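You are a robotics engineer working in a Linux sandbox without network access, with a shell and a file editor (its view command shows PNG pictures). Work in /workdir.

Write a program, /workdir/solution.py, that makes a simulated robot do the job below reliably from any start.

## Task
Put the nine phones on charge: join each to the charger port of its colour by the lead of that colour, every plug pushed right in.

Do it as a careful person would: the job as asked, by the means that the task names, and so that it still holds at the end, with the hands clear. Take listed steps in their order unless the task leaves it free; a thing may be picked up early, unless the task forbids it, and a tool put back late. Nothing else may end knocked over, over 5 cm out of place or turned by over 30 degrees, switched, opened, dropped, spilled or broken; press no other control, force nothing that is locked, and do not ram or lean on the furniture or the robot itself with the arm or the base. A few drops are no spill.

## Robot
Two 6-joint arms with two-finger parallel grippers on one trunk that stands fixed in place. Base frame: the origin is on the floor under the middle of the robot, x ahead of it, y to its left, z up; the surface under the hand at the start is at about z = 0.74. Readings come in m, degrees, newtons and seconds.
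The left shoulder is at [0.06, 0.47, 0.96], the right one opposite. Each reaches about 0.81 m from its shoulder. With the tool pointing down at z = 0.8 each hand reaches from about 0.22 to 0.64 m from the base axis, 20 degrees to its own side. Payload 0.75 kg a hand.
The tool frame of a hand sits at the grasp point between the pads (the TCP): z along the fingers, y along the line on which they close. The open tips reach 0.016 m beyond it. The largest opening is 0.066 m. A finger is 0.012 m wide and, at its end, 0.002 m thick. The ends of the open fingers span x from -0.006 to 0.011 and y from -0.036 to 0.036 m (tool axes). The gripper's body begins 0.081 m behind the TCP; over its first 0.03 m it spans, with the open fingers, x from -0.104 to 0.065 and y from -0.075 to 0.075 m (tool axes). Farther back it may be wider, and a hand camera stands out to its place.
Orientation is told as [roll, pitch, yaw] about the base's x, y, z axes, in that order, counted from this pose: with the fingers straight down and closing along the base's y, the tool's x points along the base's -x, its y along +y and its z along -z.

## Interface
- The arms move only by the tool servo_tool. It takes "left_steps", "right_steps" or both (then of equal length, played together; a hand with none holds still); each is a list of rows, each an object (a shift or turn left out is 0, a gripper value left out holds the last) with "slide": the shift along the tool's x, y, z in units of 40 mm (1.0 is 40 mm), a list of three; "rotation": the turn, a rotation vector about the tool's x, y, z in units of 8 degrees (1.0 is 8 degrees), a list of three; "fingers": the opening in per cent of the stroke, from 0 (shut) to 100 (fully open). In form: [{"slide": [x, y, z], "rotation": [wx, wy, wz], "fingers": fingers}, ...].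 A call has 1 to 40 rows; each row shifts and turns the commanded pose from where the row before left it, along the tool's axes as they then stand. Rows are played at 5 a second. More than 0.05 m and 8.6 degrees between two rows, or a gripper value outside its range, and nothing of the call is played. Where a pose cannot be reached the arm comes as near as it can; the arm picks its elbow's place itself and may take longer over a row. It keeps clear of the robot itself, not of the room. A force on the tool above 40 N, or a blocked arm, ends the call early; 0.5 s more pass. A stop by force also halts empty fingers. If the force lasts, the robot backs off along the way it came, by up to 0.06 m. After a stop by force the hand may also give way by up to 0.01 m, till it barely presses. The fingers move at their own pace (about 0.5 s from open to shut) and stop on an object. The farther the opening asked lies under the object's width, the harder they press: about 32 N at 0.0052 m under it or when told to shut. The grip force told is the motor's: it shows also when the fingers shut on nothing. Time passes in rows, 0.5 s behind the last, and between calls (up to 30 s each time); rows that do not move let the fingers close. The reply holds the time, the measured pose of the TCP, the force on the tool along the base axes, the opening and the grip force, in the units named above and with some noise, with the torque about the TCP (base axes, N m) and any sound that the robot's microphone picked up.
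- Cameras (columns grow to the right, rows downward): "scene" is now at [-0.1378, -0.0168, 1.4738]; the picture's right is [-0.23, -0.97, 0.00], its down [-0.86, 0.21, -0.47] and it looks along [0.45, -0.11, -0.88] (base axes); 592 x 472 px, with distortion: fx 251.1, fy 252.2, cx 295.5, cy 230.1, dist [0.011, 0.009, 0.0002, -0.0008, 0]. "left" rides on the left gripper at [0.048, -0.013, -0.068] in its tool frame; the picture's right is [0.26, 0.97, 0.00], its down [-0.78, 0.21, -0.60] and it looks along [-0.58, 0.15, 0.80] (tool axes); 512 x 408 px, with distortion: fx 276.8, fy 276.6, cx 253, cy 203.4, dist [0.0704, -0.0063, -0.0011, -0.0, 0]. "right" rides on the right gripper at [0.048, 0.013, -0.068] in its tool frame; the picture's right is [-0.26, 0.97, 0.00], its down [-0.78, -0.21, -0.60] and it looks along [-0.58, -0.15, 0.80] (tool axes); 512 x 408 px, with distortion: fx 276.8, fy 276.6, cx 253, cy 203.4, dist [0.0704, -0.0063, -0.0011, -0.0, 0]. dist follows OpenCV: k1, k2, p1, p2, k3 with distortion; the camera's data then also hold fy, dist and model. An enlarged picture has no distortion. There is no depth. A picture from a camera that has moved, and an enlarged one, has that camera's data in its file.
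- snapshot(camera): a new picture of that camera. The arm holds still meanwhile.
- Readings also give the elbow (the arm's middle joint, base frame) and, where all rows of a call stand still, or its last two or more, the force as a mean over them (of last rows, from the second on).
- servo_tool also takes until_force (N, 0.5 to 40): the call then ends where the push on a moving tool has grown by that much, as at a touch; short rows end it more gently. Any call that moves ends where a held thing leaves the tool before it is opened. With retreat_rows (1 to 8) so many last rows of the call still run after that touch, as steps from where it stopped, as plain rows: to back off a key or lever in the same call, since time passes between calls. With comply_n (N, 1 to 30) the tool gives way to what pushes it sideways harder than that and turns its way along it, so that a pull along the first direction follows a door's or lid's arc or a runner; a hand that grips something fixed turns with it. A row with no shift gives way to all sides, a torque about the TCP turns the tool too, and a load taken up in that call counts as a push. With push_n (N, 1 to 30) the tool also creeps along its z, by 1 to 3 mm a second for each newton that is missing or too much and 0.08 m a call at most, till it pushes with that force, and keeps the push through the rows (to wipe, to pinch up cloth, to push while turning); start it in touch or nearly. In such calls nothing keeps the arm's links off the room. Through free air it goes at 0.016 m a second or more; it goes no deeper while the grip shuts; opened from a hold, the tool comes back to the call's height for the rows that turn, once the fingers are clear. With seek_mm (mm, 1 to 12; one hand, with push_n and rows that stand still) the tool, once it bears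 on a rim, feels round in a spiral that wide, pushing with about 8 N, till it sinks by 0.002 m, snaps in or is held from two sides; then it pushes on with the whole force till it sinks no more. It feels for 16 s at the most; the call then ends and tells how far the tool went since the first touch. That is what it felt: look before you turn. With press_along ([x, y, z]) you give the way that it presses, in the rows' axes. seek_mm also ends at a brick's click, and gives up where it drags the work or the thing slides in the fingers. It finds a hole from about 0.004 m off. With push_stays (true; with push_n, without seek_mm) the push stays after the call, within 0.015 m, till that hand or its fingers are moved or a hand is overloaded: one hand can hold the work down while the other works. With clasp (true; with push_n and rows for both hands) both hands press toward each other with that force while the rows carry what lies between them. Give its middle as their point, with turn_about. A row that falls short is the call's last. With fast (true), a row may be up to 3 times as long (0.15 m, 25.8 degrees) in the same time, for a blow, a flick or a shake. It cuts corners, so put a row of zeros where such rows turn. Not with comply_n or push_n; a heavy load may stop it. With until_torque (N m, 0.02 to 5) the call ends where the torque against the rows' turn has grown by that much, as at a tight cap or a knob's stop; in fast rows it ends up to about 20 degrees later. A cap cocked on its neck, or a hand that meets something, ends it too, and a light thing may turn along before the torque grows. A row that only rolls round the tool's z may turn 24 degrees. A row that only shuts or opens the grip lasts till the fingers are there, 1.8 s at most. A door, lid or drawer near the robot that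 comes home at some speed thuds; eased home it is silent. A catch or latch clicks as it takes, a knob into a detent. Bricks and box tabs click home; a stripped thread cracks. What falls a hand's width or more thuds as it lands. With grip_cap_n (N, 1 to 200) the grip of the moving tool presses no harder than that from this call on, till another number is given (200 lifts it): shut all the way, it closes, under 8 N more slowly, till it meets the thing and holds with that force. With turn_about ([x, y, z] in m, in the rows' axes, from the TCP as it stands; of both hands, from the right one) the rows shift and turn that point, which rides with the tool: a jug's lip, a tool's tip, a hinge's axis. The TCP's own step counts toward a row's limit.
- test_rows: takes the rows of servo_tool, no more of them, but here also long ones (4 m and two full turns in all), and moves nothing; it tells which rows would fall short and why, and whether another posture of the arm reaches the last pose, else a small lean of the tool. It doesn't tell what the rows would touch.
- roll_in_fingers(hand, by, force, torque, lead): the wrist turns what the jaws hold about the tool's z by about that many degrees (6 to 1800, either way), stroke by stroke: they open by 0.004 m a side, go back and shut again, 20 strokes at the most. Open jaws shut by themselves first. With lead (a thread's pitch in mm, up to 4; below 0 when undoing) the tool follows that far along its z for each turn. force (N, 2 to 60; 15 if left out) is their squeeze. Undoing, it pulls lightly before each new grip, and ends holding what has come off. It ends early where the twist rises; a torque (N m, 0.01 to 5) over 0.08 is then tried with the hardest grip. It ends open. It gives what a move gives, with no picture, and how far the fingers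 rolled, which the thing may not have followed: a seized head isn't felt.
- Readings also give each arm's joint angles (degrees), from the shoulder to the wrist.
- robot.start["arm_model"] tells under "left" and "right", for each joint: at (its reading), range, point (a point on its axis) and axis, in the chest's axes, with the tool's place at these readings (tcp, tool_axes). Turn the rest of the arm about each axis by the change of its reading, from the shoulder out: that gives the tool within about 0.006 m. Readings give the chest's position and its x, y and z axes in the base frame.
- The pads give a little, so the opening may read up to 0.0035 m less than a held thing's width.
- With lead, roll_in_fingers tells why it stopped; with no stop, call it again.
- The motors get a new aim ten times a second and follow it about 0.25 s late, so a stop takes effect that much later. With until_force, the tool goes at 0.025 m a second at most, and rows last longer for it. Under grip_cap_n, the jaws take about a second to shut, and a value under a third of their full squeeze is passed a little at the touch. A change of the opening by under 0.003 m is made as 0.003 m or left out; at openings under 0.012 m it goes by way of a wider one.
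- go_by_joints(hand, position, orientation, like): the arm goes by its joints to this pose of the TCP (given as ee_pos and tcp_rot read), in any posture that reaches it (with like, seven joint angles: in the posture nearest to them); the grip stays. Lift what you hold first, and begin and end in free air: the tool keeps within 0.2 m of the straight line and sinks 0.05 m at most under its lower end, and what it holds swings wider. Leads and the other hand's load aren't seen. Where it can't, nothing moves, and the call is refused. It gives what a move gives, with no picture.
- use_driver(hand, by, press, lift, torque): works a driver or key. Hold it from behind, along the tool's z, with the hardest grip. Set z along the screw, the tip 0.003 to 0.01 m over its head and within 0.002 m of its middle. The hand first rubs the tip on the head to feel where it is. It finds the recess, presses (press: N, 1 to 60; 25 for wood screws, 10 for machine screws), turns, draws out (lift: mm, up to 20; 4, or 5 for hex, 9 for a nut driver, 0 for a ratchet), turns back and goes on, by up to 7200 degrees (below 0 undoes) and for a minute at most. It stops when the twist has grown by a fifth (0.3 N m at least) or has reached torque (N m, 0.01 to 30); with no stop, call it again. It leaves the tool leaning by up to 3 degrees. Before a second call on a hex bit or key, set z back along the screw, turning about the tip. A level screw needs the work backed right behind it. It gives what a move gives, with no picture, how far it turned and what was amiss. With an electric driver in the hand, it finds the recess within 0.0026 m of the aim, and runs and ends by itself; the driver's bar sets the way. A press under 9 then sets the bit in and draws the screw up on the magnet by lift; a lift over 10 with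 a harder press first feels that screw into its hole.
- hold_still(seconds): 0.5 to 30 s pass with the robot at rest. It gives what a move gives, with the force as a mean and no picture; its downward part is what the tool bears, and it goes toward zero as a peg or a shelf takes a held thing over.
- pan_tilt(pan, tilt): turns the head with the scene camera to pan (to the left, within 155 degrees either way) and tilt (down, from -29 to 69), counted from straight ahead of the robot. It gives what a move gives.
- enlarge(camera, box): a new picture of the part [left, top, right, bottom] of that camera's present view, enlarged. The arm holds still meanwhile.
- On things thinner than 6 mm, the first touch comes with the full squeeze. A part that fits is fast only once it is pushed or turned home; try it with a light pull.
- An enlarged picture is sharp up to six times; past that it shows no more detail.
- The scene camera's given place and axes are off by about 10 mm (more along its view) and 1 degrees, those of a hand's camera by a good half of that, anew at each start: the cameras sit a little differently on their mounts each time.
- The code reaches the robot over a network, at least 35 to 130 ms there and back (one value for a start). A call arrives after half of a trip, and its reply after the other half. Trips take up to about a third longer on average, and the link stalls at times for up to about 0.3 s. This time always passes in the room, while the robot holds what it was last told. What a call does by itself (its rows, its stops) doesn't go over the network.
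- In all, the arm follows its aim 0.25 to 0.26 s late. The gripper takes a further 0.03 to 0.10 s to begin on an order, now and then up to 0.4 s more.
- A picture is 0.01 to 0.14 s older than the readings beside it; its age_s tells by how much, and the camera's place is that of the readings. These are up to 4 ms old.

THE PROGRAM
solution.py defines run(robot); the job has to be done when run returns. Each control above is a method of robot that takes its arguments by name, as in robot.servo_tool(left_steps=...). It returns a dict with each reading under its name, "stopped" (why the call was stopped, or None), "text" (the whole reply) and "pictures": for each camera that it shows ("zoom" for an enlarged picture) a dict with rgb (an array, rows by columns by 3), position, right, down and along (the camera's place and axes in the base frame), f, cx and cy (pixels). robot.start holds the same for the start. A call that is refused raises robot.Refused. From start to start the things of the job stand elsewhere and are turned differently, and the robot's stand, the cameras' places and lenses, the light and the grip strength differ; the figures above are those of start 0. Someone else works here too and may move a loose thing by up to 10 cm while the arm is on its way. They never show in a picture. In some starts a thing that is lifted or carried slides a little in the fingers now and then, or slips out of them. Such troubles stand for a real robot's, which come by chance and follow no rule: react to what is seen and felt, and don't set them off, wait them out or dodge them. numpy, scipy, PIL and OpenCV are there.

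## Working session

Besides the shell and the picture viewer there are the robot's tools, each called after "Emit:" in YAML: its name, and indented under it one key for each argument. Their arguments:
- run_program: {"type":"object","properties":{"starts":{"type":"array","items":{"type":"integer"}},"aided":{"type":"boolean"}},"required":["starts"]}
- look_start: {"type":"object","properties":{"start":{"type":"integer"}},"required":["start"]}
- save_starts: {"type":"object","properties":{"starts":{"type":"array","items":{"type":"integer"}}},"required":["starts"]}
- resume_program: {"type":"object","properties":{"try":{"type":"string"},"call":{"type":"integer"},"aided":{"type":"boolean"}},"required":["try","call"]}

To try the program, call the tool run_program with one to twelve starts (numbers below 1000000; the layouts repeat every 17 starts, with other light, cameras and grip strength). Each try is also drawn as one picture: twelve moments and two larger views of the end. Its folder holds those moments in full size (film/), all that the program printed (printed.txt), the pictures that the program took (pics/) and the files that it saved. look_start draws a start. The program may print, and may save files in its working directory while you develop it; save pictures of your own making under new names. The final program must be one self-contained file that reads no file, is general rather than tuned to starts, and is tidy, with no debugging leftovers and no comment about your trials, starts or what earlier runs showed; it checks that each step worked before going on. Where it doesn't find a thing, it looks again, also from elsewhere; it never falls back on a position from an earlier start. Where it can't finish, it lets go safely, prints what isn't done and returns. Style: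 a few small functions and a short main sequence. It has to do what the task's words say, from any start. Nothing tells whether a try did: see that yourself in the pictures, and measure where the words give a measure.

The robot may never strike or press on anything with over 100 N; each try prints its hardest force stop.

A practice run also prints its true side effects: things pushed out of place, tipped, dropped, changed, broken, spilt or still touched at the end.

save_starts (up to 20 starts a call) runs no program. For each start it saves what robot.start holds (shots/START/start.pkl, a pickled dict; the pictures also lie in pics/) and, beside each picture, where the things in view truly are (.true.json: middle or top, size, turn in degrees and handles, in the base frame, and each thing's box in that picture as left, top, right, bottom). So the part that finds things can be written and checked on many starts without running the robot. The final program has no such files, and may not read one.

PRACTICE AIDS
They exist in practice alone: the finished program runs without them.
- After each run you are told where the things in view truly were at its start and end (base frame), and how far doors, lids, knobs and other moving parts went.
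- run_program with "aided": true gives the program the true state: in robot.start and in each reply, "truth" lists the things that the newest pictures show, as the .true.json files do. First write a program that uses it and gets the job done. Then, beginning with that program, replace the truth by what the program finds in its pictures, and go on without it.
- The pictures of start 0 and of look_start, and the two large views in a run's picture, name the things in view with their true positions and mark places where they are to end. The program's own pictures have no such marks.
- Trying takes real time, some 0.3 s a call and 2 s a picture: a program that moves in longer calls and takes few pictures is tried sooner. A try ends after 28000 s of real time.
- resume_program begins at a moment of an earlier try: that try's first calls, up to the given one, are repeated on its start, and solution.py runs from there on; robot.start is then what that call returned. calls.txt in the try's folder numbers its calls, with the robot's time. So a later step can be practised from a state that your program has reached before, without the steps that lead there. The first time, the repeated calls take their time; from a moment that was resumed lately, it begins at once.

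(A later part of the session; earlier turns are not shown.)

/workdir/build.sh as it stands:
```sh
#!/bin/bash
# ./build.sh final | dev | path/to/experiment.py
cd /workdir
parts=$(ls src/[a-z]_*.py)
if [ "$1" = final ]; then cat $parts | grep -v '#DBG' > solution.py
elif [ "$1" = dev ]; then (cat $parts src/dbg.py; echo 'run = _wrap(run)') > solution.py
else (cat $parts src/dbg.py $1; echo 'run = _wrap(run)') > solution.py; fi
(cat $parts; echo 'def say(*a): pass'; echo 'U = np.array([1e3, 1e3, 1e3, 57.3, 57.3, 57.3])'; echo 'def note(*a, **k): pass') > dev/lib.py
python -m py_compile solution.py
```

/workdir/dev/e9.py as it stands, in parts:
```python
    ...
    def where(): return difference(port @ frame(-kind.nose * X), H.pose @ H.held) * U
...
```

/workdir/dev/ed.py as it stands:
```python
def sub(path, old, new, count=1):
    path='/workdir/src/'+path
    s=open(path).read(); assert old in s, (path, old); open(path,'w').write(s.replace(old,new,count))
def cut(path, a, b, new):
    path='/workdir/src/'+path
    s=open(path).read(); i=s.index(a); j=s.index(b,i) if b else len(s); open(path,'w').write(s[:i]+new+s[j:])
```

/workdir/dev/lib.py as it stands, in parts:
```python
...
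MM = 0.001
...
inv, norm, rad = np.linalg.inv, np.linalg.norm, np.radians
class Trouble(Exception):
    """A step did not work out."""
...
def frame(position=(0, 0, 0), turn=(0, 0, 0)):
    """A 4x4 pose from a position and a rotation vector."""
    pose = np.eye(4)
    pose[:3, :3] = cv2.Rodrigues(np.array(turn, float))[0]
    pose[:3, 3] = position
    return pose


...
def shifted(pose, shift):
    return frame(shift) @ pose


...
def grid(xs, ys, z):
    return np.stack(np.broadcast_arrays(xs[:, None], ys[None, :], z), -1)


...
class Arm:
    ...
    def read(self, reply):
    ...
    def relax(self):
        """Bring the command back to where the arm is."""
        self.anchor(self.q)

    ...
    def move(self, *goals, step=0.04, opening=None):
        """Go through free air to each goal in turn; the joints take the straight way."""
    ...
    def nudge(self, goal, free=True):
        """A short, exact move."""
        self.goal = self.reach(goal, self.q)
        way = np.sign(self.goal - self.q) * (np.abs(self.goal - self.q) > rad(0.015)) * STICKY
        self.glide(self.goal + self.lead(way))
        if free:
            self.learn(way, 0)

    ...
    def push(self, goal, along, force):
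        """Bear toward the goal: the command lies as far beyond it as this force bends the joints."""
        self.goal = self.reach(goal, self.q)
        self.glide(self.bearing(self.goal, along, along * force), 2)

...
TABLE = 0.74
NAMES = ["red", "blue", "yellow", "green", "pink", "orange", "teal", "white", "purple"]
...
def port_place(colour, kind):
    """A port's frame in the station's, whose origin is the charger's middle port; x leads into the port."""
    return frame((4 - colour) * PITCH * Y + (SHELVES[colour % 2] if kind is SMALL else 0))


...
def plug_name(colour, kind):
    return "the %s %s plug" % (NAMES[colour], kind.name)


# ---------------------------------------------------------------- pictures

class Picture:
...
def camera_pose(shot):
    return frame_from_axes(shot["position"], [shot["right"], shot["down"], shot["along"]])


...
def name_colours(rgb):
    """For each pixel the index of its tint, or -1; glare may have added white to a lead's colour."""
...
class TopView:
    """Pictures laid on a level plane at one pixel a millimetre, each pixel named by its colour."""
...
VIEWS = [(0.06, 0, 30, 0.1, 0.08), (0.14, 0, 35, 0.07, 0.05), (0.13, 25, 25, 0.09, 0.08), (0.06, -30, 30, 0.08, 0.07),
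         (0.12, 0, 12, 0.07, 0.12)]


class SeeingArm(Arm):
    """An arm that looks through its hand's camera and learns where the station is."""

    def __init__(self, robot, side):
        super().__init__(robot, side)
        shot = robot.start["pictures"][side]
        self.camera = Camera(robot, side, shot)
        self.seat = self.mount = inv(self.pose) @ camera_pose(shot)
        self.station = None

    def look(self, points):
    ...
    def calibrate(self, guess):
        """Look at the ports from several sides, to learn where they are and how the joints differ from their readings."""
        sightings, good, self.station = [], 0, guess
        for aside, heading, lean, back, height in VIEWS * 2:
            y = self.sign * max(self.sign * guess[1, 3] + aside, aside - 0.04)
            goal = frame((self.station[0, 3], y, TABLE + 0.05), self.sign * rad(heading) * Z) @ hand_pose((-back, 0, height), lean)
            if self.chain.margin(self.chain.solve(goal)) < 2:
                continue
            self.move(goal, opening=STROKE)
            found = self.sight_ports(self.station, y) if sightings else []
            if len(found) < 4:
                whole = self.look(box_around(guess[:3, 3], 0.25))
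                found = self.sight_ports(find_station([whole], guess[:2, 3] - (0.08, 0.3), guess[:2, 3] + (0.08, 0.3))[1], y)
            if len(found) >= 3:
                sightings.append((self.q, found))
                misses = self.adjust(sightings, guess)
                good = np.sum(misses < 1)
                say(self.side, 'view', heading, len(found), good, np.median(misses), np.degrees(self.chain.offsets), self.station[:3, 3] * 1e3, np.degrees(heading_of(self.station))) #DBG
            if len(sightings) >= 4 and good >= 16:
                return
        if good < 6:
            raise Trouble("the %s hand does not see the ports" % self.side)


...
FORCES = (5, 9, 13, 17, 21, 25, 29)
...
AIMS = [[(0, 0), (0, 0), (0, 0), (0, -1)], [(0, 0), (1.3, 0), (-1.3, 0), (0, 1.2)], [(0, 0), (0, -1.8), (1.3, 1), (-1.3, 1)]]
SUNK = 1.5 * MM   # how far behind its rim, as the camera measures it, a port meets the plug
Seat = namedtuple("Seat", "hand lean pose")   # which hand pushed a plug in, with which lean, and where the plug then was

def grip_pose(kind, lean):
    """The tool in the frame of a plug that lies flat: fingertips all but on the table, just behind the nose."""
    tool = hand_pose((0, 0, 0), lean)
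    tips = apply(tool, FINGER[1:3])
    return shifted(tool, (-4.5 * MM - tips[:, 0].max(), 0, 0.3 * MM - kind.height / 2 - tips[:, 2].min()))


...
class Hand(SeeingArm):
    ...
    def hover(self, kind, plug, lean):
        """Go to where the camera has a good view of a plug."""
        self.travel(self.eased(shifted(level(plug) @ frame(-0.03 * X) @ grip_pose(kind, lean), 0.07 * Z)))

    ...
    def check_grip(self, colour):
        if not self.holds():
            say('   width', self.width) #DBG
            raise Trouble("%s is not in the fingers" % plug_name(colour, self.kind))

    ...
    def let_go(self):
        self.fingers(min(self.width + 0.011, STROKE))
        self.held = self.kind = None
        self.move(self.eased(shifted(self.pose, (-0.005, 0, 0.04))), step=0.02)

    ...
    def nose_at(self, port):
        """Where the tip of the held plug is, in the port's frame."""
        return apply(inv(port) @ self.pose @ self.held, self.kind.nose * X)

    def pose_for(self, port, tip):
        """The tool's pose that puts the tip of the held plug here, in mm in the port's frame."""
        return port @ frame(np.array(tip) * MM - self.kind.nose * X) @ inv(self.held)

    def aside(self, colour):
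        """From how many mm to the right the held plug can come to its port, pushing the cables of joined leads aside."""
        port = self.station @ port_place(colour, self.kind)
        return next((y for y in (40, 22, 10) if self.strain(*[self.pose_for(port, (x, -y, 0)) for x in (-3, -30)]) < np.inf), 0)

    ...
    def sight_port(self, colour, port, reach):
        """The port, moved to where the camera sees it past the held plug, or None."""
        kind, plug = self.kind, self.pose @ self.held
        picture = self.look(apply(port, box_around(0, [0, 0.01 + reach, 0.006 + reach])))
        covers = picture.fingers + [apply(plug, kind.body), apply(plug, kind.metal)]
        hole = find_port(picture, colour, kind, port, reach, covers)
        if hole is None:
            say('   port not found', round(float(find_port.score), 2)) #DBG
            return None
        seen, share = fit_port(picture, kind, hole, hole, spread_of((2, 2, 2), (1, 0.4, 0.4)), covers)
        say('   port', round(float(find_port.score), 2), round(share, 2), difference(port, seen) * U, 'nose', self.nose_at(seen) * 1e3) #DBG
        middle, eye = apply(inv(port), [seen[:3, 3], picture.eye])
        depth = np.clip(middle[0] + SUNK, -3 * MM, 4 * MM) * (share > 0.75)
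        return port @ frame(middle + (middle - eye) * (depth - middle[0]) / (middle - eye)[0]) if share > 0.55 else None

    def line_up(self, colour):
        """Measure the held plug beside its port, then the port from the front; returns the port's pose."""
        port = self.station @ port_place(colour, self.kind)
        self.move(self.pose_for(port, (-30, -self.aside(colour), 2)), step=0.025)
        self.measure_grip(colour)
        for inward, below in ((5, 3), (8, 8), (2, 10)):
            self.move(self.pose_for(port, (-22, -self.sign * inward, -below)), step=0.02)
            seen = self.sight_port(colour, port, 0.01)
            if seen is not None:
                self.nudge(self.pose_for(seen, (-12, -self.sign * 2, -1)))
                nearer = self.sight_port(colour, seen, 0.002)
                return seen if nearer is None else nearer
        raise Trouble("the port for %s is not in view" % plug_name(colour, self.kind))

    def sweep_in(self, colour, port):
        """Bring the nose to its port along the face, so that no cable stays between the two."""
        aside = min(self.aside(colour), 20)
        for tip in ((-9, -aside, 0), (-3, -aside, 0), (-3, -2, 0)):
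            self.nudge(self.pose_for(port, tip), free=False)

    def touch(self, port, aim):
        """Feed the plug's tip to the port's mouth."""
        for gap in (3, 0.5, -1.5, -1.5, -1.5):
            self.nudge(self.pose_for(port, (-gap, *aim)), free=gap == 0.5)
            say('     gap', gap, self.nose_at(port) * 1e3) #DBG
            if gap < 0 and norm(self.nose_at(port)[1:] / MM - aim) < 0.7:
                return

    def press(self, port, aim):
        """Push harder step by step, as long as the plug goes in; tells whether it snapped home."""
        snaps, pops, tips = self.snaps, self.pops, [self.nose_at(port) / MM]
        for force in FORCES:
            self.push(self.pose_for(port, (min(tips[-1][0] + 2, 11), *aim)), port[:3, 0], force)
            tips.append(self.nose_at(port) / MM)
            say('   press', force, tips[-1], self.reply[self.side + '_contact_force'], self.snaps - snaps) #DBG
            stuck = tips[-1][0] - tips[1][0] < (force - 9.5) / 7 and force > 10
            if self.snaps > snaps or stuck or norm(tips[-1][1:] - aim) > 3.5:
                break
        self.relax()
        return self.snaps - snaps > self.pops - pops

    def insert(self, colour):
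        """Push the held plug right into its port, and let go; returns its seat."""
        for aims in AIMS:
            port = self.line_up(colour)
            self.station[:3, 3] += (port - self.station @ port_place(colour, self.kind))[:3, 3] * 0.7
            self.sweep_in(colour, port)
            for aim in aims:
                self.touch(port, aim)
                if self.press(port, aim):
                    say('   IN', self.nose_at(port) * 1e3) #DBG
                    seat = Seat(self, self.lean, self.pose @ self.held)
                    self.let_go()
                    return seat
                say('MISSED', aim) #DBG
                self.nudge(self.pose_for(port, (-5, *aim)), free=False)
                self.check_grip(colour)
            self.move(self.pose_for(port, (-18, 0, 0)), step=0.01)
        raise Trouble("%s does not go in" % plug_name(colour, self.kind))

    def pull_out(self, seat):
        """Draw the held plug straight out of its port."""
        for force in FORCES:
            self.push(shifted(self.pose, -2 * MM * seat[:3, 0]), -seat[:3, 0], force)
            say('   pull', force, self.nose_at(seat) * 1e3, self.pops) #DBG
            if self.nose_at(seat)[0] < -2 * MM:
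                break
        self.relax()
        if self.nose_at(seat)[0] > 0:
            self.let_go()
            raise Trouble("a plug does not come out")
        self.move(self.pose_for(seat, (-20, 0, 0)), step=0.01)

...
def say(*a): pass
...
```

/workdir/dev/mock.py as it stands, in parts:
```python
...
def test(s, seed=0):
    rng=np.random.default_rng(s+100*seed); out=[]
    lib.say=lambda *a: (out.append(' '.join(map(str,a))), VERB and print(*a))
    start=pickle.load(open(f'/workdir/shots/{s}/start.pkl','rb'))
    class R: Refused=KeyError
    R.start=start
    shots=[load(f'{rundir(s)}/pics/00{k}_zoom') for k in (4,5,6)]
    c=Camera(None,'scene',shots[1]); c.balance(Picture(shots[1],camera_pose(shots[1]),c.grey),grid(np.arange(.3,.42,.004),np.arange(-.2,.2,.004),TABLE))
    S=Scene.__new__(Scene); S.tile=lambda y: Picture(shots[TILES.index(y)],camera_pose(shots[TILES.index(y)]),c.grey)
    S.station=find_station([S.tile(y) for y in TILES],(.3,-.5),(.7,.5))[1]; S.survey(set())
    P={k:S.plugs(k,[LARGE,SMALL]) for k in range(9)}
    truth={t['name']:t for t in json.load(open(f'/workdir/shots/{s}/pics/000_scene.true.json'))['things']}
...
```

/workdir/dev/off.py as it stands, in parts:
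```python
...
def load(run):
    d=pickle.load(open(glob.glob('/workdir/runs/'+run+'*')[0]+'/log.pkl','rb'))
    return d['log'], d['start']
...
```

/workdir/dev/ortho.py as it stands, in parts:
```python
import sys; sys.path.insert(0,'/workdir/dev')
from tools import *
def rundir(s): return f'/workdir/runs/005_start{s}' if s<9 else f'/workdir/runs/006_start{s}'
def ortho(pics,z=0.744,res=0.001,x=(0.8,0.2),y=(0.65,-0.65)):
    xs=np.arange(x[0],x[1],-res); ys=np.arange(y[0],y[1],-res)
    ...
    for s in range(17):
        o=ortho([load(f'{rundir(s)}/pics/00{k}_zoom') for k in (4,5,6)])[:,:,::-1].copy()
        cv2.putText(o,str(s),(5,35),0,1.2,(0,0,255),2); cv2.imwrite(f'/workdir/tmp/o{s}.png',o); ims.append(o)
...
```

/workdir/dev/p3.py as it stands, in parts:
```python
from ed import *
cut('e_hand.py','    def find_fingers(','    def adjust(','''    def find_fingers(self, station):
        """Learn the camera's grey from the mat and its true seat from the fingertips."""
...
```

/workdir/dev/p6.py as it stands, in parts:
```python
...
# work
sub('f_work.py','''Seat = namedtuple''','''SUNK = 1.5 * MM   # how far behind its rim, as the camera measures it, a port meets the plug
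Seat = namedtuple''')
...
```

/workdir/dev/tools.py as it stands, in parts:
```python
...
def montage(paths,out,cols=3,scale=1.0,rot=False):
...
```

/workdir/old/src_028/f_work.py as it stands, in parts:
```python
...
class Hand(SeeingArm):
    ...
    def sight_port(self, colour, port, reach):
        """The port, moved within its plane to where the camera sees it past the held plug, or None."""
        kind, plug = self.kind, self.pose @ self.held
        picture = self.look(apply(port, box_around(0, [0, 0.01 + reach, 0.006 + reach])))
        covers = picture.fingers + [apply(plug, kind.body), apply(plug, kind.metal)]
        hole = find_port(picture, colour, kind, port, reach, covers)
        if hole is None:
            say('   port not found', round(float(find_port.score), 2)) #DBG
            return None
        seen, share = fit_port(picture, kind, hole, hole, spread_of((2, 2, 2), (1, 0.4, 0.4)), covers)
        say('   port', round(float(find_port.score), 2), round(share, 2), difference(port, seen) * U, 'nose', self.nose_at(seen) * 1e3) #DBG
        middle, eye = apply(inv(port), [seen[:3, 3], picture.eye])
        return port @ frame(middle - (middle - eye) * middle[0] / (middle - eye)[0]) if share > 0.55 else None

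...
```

```bash
cd /workdir/dev && cat > p7.py <<'E'
from ed import *
# depth by contact
sub('f_work.py','''SUNK = 1.5 * MM   # how far behind its rim, as the camera measures it, a port meets the plug
''','')
sub('f_work.py','''"""The port, moved to where the camera sees it past the held plug, or None."""''','''"""The port, moved within its plane to where the camera sees it past the held plug, or None."""''')
sub('f_work.py','''        depth = np.clip(middle[0] + SUNK, -3 * MM, 4 * MM) * (share > 0.75)
        return port @ frame(middle + (middle - eye) * (depth - middle[0]) / (middle - eye)[0]) if share > 0.55 else None''',
'''        return port @ frame(middle - (middle - eye) * middle[0] / (middle - eye)[0]) if share > 0.55 else None''')
sub('f_work.py','''(-30, -self.aside(colour), 2)''','''(-32, -self.aside(colour), 2)''')
sub('f_work.py','''(-22, -self.sign * inward, -below)''','''(-24, -self.sign * inward, -below)''')
sub('f_work.py','''(-12, -self.sign * 2, -1)''','''(-14, -self.sign * 2, -1)''')
sub('f_work.py','''((-9, -aside, 0), (-3, -aside, 0), (-3, -2, 0))''','''((-10, -aside, 0), (-4, -aside, 0), (-4, -2, 0))''')
cut('f_work.py','    def touch(self','    def pull_out','''    def touch(self, port, aim):
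        """Feed the plug's tip to the port's mouth."""
        for gap in (4, 2, 0, 0, 0):
            self.nudge(self.pose_for(port, (-gap, *aim)), free=gap == 2)
            say('     gap', gap, self.nose_at(port) * 1e3) #DBG
            if gap == 0 and norm(self.nose_at(port)[1:] / MM - aim) < 0.6:
                return

    def press(self, port, aim):
        """Push harder step by step, as long as the plug goes in; tells whether it snapped home, and how deep the port's mouth lay."""
        latched, tips = self.snaps - self.pops, [self.nose_at(port) / MM]
        with suppress(Trouble):
            for force in FORCES:
                self.push(self.pose_for(port, (min(tips[-1][0] + 2, 11), *aim)), port[:3, 0], force)
                tips.append(self.nose_at(port) / MM)
                say('   press', force, tips[-1], self.reply[self.side + '_contact_force'], self.snaps - self.pops - latched) #DBG
                stuck = tips[-1][0] - tips[1][0] < (force - 9.5) / 7 and force > 10
                if self.snaps - self.pops > latched or stuck or norm(tips[-1][1:] - aim) > 3.5:
                    break
        self.relax()
        if self.snaps - self.pops > latched:
            return True, self.nose_at(port)[0] - self.kind.nose
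        return False, tips[:2][-1][0] * MM

    def deepen(self, port, depth):
        """The port, moved along the line of sight to the depth at which it was felt; the station follows it."""
        sight = (port - self.pose @ self.seat)[:3, 3]
        shift = sight / (sight @ port[:3, 0]) * np.clip(depth, -3 * MM, 3 * MM)
        self.station[:3, 3] += 0.7 * shift
        return shifted(port, shift)

    def insert(self, colour):
        """Push the held plug right into its port, and let go; returns its seat."""
        for aims in AIMS:
            port = self.line_up(colour)
            self.station[:3, 3] += 0.7 * (port - self.station @ port_place(colour, self.kind))[:3, 3]
            self.sweep_in(colour, port)
            for aim in np.add(aims, (DRIFT * self.sign, 0)):
                self.touch(port, aim)
                home, depth = self.press(port, aim)
                say('   IN' if home else 'MISSED', self.nose_at(port) * 1e3, aim, round(depth * 1e3, 1)) #DBG
                port = self.deepen(port, depth)
                if home:
                    seat = Seat(self, self.lean, self.pose @ self.held)
                    self.let_go()
                    return seat
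                self.nudge(self.pose_for(port, (-6, *aim)), free=False)
                self.check_grip(colour)
            self.move(self.pose_for(port, (-20, 0, 0)), step=0.01)
        raise Trouble("%s does not go in" % plug_name(colour, self.kind))

''')
sub('f_work.py','''Seat = namedtuple''','''DRIFT = 0.3   # by how many mm friction draws an advancing nose toward the other arm
Seat = namedtuple''')
sub('f_work.py','''frame(-0.03 * X) @ grip_pose(kind, lean), 0.07''','''frame(-0.03 * X) @ grip_pose(kind, min(lean, 30)), 0.07''')
sub('e_hand.py','''            if len(sightings) >= 4 and good >= 16:
                return
        if good < 6:
            raise Trouble("the %s hand does not see the ports" % self.side)''','''            if len(sightings) >= 4 and good >= 16:
                break
        if good < 6:
            raise Trouble("the %s hand does not see the ports" % self.side)
        self.station = self.station @ frame(SUNK * X)''')
sub('e_hand.py','''

class SeeingArm''','''
SUNK = 1.6 * MM   # how far behind the rim that the camera sees a plug meets its port


class SeeingArm''')
sub('e_hand.py','''(0.12, 0, 12, 0.07, 0.12)]

SUNK''','''(0.12, 0, 12, 0.07, 0.12)]
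SUNK''') if '(0.12, 0, 12, 0.07, 0.12)]\n\nSUNK' in open('/workdir/src/e_hand.py').read() else None
E
python p7.py && sed -n 1,12p ../src/e_hand.py
cat > a38.py <<'E'
"""which leads cover which, on all saved surveys; table edges"""
import sys, pickle, glob, cv2, numpy as np
import lib; from lib import *
def pieces(mask):
    _, _, stats, _ = cv2.connectedComponentsWithStats(cv2.dilate(mask.astype(np.uint8), np.ones((3, 3), np.uint8)))
    return len(stats)-1
def covers(L, upper, lower):
    own = L == lower
    near = cv2.dilate(own.astype(np.uint8), np.ones((13, 13), np.uint8)) > 0
    return pieces(own | near & (L == upper)) < pieces(own)
for d in sorted(sum([glob.glob('/workdir/runs/%s_start*'%r) for r in sys.argv[1:]],[])):
    log=pickle.load(open(d+'/log.pkl','rb'))['log']; last=None
    for e in log:
        if e['tag']!='survey': continue
        rgb=cv2.imdecode(e['rgb'],1)[::-1,::-1,::-1].astype(np.float32)/110
        if (rgb.max(2)==0).mean()>.4: continue
        lab=name_colours(rgb); pts=grid(np.arange(-.28,.32,MM),np.arange(-.62,.62,MM),0)[:lab.shape[0],:lab.shape[1]]
        opn=~((pts[...,0]>-.005)&(np.abs(pts[...,1])<.27))&(pts[...,0]>-.22)
        L=np.full(lab.shape,-1)
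        for c in range(9):
            m=cv2.morphologyEx(((lab==c)&opn).astype(np.uint8),cv2.MORPH_OPEN,np.ones((2,2),np.uint8))
            _,parts,st,_=cv2.connectedComponentsWithStats(m); L[(parts>0)&(st[parts,4]>80)]=c
        side=np.where((np.abs(pts[...,1])>.2),L,-1)
        res=[]
        for a in range(9):
            near=cv2.dilate((L==a).astype(np.uint8),np.ones((7,7),np.uint8))>0
            for b in np.unique(side[near]):
                if b>=0 and b!=a: res.append(NAMES[b][:3]+('>' if covers(L,b,a) else '-')+NAMES[a][:3])
        if res!=last: print(d[-11:],e['call'],res); last=res
E
cd .. && ./build.sh dev && cd dev && python a38.py 028 029
```

```text
# ---------------------------------------------------------------- an arm with its camera

# Views of the ports: how far to the hand's side, heading, lean, how far back and how high.
VIEWS = [(0.06, 0, 30, 0.1, 0.08), (0.14, 0, 35, 0.07, 0.05), (0.13, 25, 25, 0.09, 0.08), (0.06, -30, 30, 0.08, 0.07),
         (0.12, 0, 12, 0.07, 0.12)]
SUNK = 1.6 * MM   # how far behind the rim that the camera sees a plug meets its port


class SeeingArm(Arm):
    """An arm that looks through its hand's camera and learns where the station is."""

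028_start50 51 ['pin-blu', 'pur-blu', 'blu-pin', 'blu-pur']
028_start50 312 ['pur-pin', 'pin-pur']
028_start50 697 []
028_start53 45 []
028_start53 76 ['ora>yel', 'yel-ora']
028_start53 98 []
028_start54 43 ['tea-yel', 'yel-tea']
028_start54 46 ['tea-yel', 'yel-tea', 'pur-whi', 'whi-pur']
028_start54 49 ['tea-yel', 'yel-tea']
028_start54 92 []
028_start54 99 ['pur-whi', 'whi-pur']
028_start54 102 []
028_start54 221 ['pur-whi', 'whi-pur']
028_start54 224 []
028_start63 43 []
029_start68 47 ['pur-blu', 'blu-pur']
029_start68 250 []
029_start73 49 ['gre-blu', 'pin>blu', 'pur-blu', 'blu-gre', 'blu-pin', 'blu>pur']
029_start73 52 ['gre-blu', 'pin>blu', 'pur-blu', 'blu>gre', 'blu-pin', 'blu>pur']
029_start73 100 ['gre-blu', 'pin>blu', 'pur-blu', 'blu-gre', 'blu-pin', 'blu>pur']
029_start73 120 ['gre-blu', 'pin>blu', 'pur-blu', 'blu>gre', 'blu-pin', 'blu>pur']
029_start73 171 ['gre-blu', 'pin>blu', 'pur-blu', 'blu-gre', 'blu-pin', 'blu>pur']
029_start73 194 ['gre-blu', 'pin>blu', 'pur-blu', 'blu>gre', 'blu-pin', 'blu>pur']
029_start73 214 ['gre-blu', 'pin>blu', 'pur-blu', 'blu-gre', 'tea>gre', 'blu-pin', 'gre-tea', 'blu>pur']
029_start73 402 ['tea>gre', 'gre-tea']
029_start73 633 []
029_start74 43 ['yel-red', 'pur-blu', 'red-yel', 'pur-pin', 'blu-pur', 'pin-pur']
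029_start74 232 ['pur-blu', 'pur-pin', 'blu-pur', 'pin-pur']
029_start74 301 ['pur-pin', 'pin-pur']
029_start74 1484 []
029_start75 43 []
```

```bash
cd /workdir/dev && cat > a39.py <<'E'
import sys, pickle, glob, cv2, numpy as np
from tools import montage
ims=[]
for run,call,y0 in (('029_start73',49,800),('028_start53',45,100),('028_start53',76,100),('028_start53',76,450),('028_start50',51,750),('029_start74',43,750)):
    log=pickle.load(open(f'/workdir/runs/{run}/log.pkl','rb'))['log']; e=min([e for e in log if e['tag']=='survey'],key=lambda e:abs(e['call']-call))
    im=cv2.imdecode(e['rgb'],1)[100:560,y0:y0+330].copy(); cv2.putText(im,run[-7:]+' %d'%e['call'],(3,22),0,.6,(0,255,255),2); ims.append(im)
montage(ims,'/workdir/tmp/a.png',3,1.6)
E
python a39.py; grep -E "locate|relay|pick" ../runs/028_start53/log.txt | head -12 | cut -c1-160; python - <<'E'
import json,glob
for s in range(17):
    t=json.load(open(f'/workdir/shots/{s}/pics/000_scene.true.json'))
    print(s,[ (x['name'],x.get('centre'),x.get('size')) for x in t['things'] if 'plug' not in x['name'] and 'lead' not in x['name']][:3], [k for k in t if k!='things'])
    break
E
```

```text
51 locate white {'large': (array([-84.59,  48.38]), 18), 'small': (array([-74.56,   8.07]), 18)}
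51 relay white True 2.5 large [ 0.24 -0.49]
54   pick right 25 [-84.47  50.26 -18.48] [-0.14  0.76 16.44]
73 locate white {'large': (array([ 235.89, -491.14]), -6), 'small': (array([ 214.6 , -573.96]), -30)}
76 locate teal {'large': (array([135.41, 433.38]), 18), 'small': (array([145.44, 393.07]), 18)}
76 relay teal True 12.5 large [-0.06  0.  ]
79   pick left 25 [144.   438.53 -22.85] [-0.03 -0.64 16.59]
98 locate teal {'large': (array([-51.29,   3.72]), -12), 'small': (array([-97.62, -83.64]), -42)}
98 relay teal True 6.5 large [ 0.03 -0.49]
101   pick right 10 [-48.83   2.1  -21.87] [ -0.49   1.13 -12.06]
119 locate teal {'large': (array([  27.89, -495.14]), -6), 'small': (array([  11.07, -565.04]), -24)}
125 locate red {'large': (array([-102.52,  311.53]), -30), 'small': (array([-123.4 ,  275.04]), -30)}
0 [] ['time_s']
```

View /workdir/tmp/a.png

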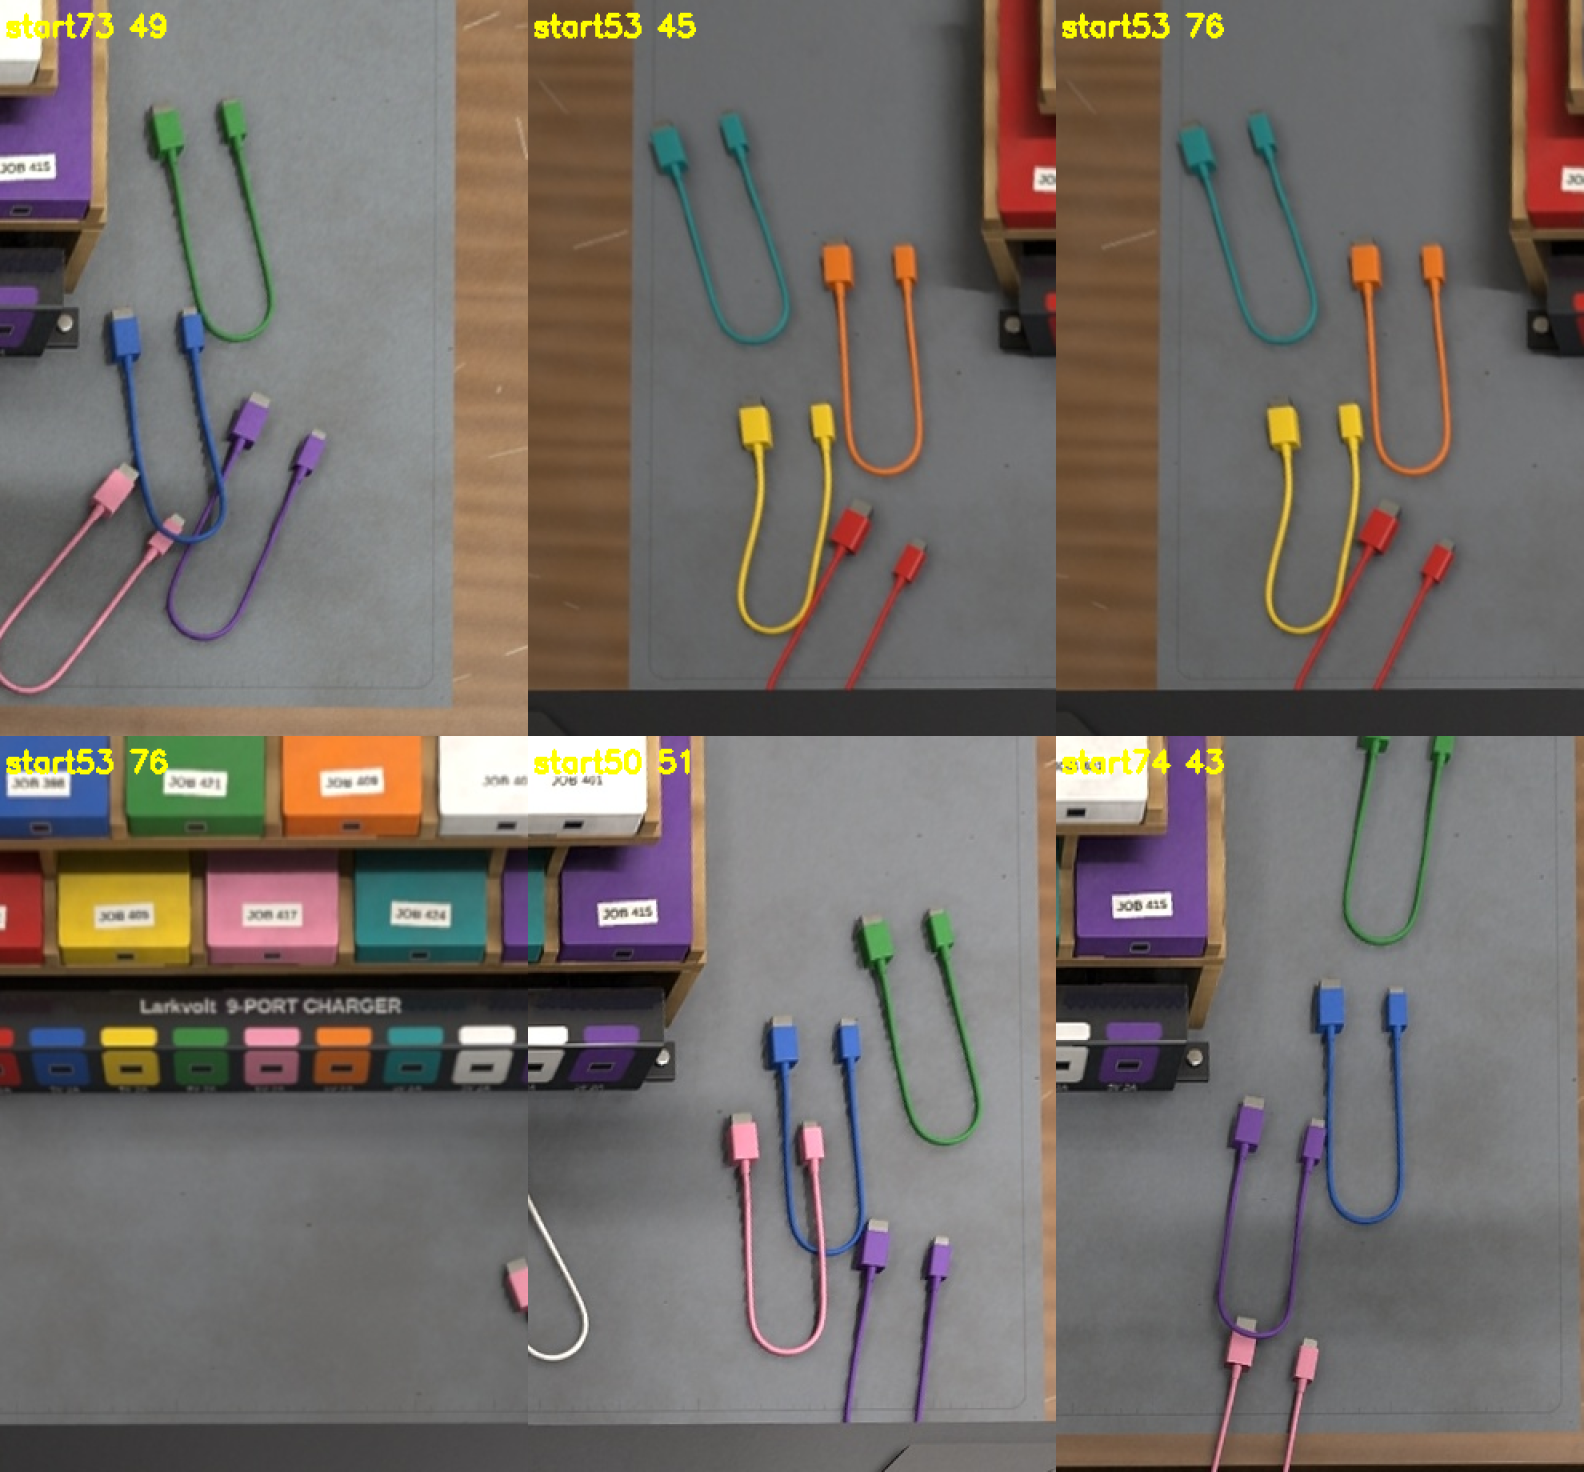

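```bash
cd /workdir/dev && cat > a40.py <<'E'
import sys, pickle, cv2, numpy as np
import lib; from lib import *
from tools import load, montage
from ortho import rundir
ims=[]
for s in range(17):
    shots=[load(f'{rundir(s)}/pics/00{k}_zoom') for k in (4,5,6)]
    start=pickle.load(open(f'/workdir/shots/{s}/start.pkl','rb')); sh=start['pictures']['scene']
    v=TopView([Picture(sh,camera_pose(sh),100)],(0.1,-1.0),(0.9,1.0),TABLE)
    im=np.clip(v.rgb[::-1,::-1,::-1]*120,0,255).astype('u1').copy()
    for y in (-.7,-.6,.6,.7): cv2.line(im,(int(1000-y*1e3),0),(int(1000-y*1e3),800),(0,255,255),2)
    cv2.putText(im,str(s),(10,60),0,2,(0,255,255),4); ims.append(im)
montage(ims,'/workdir/tmp/a.png',3,.3)
E
python a40.py
```

```text
(no output)
```

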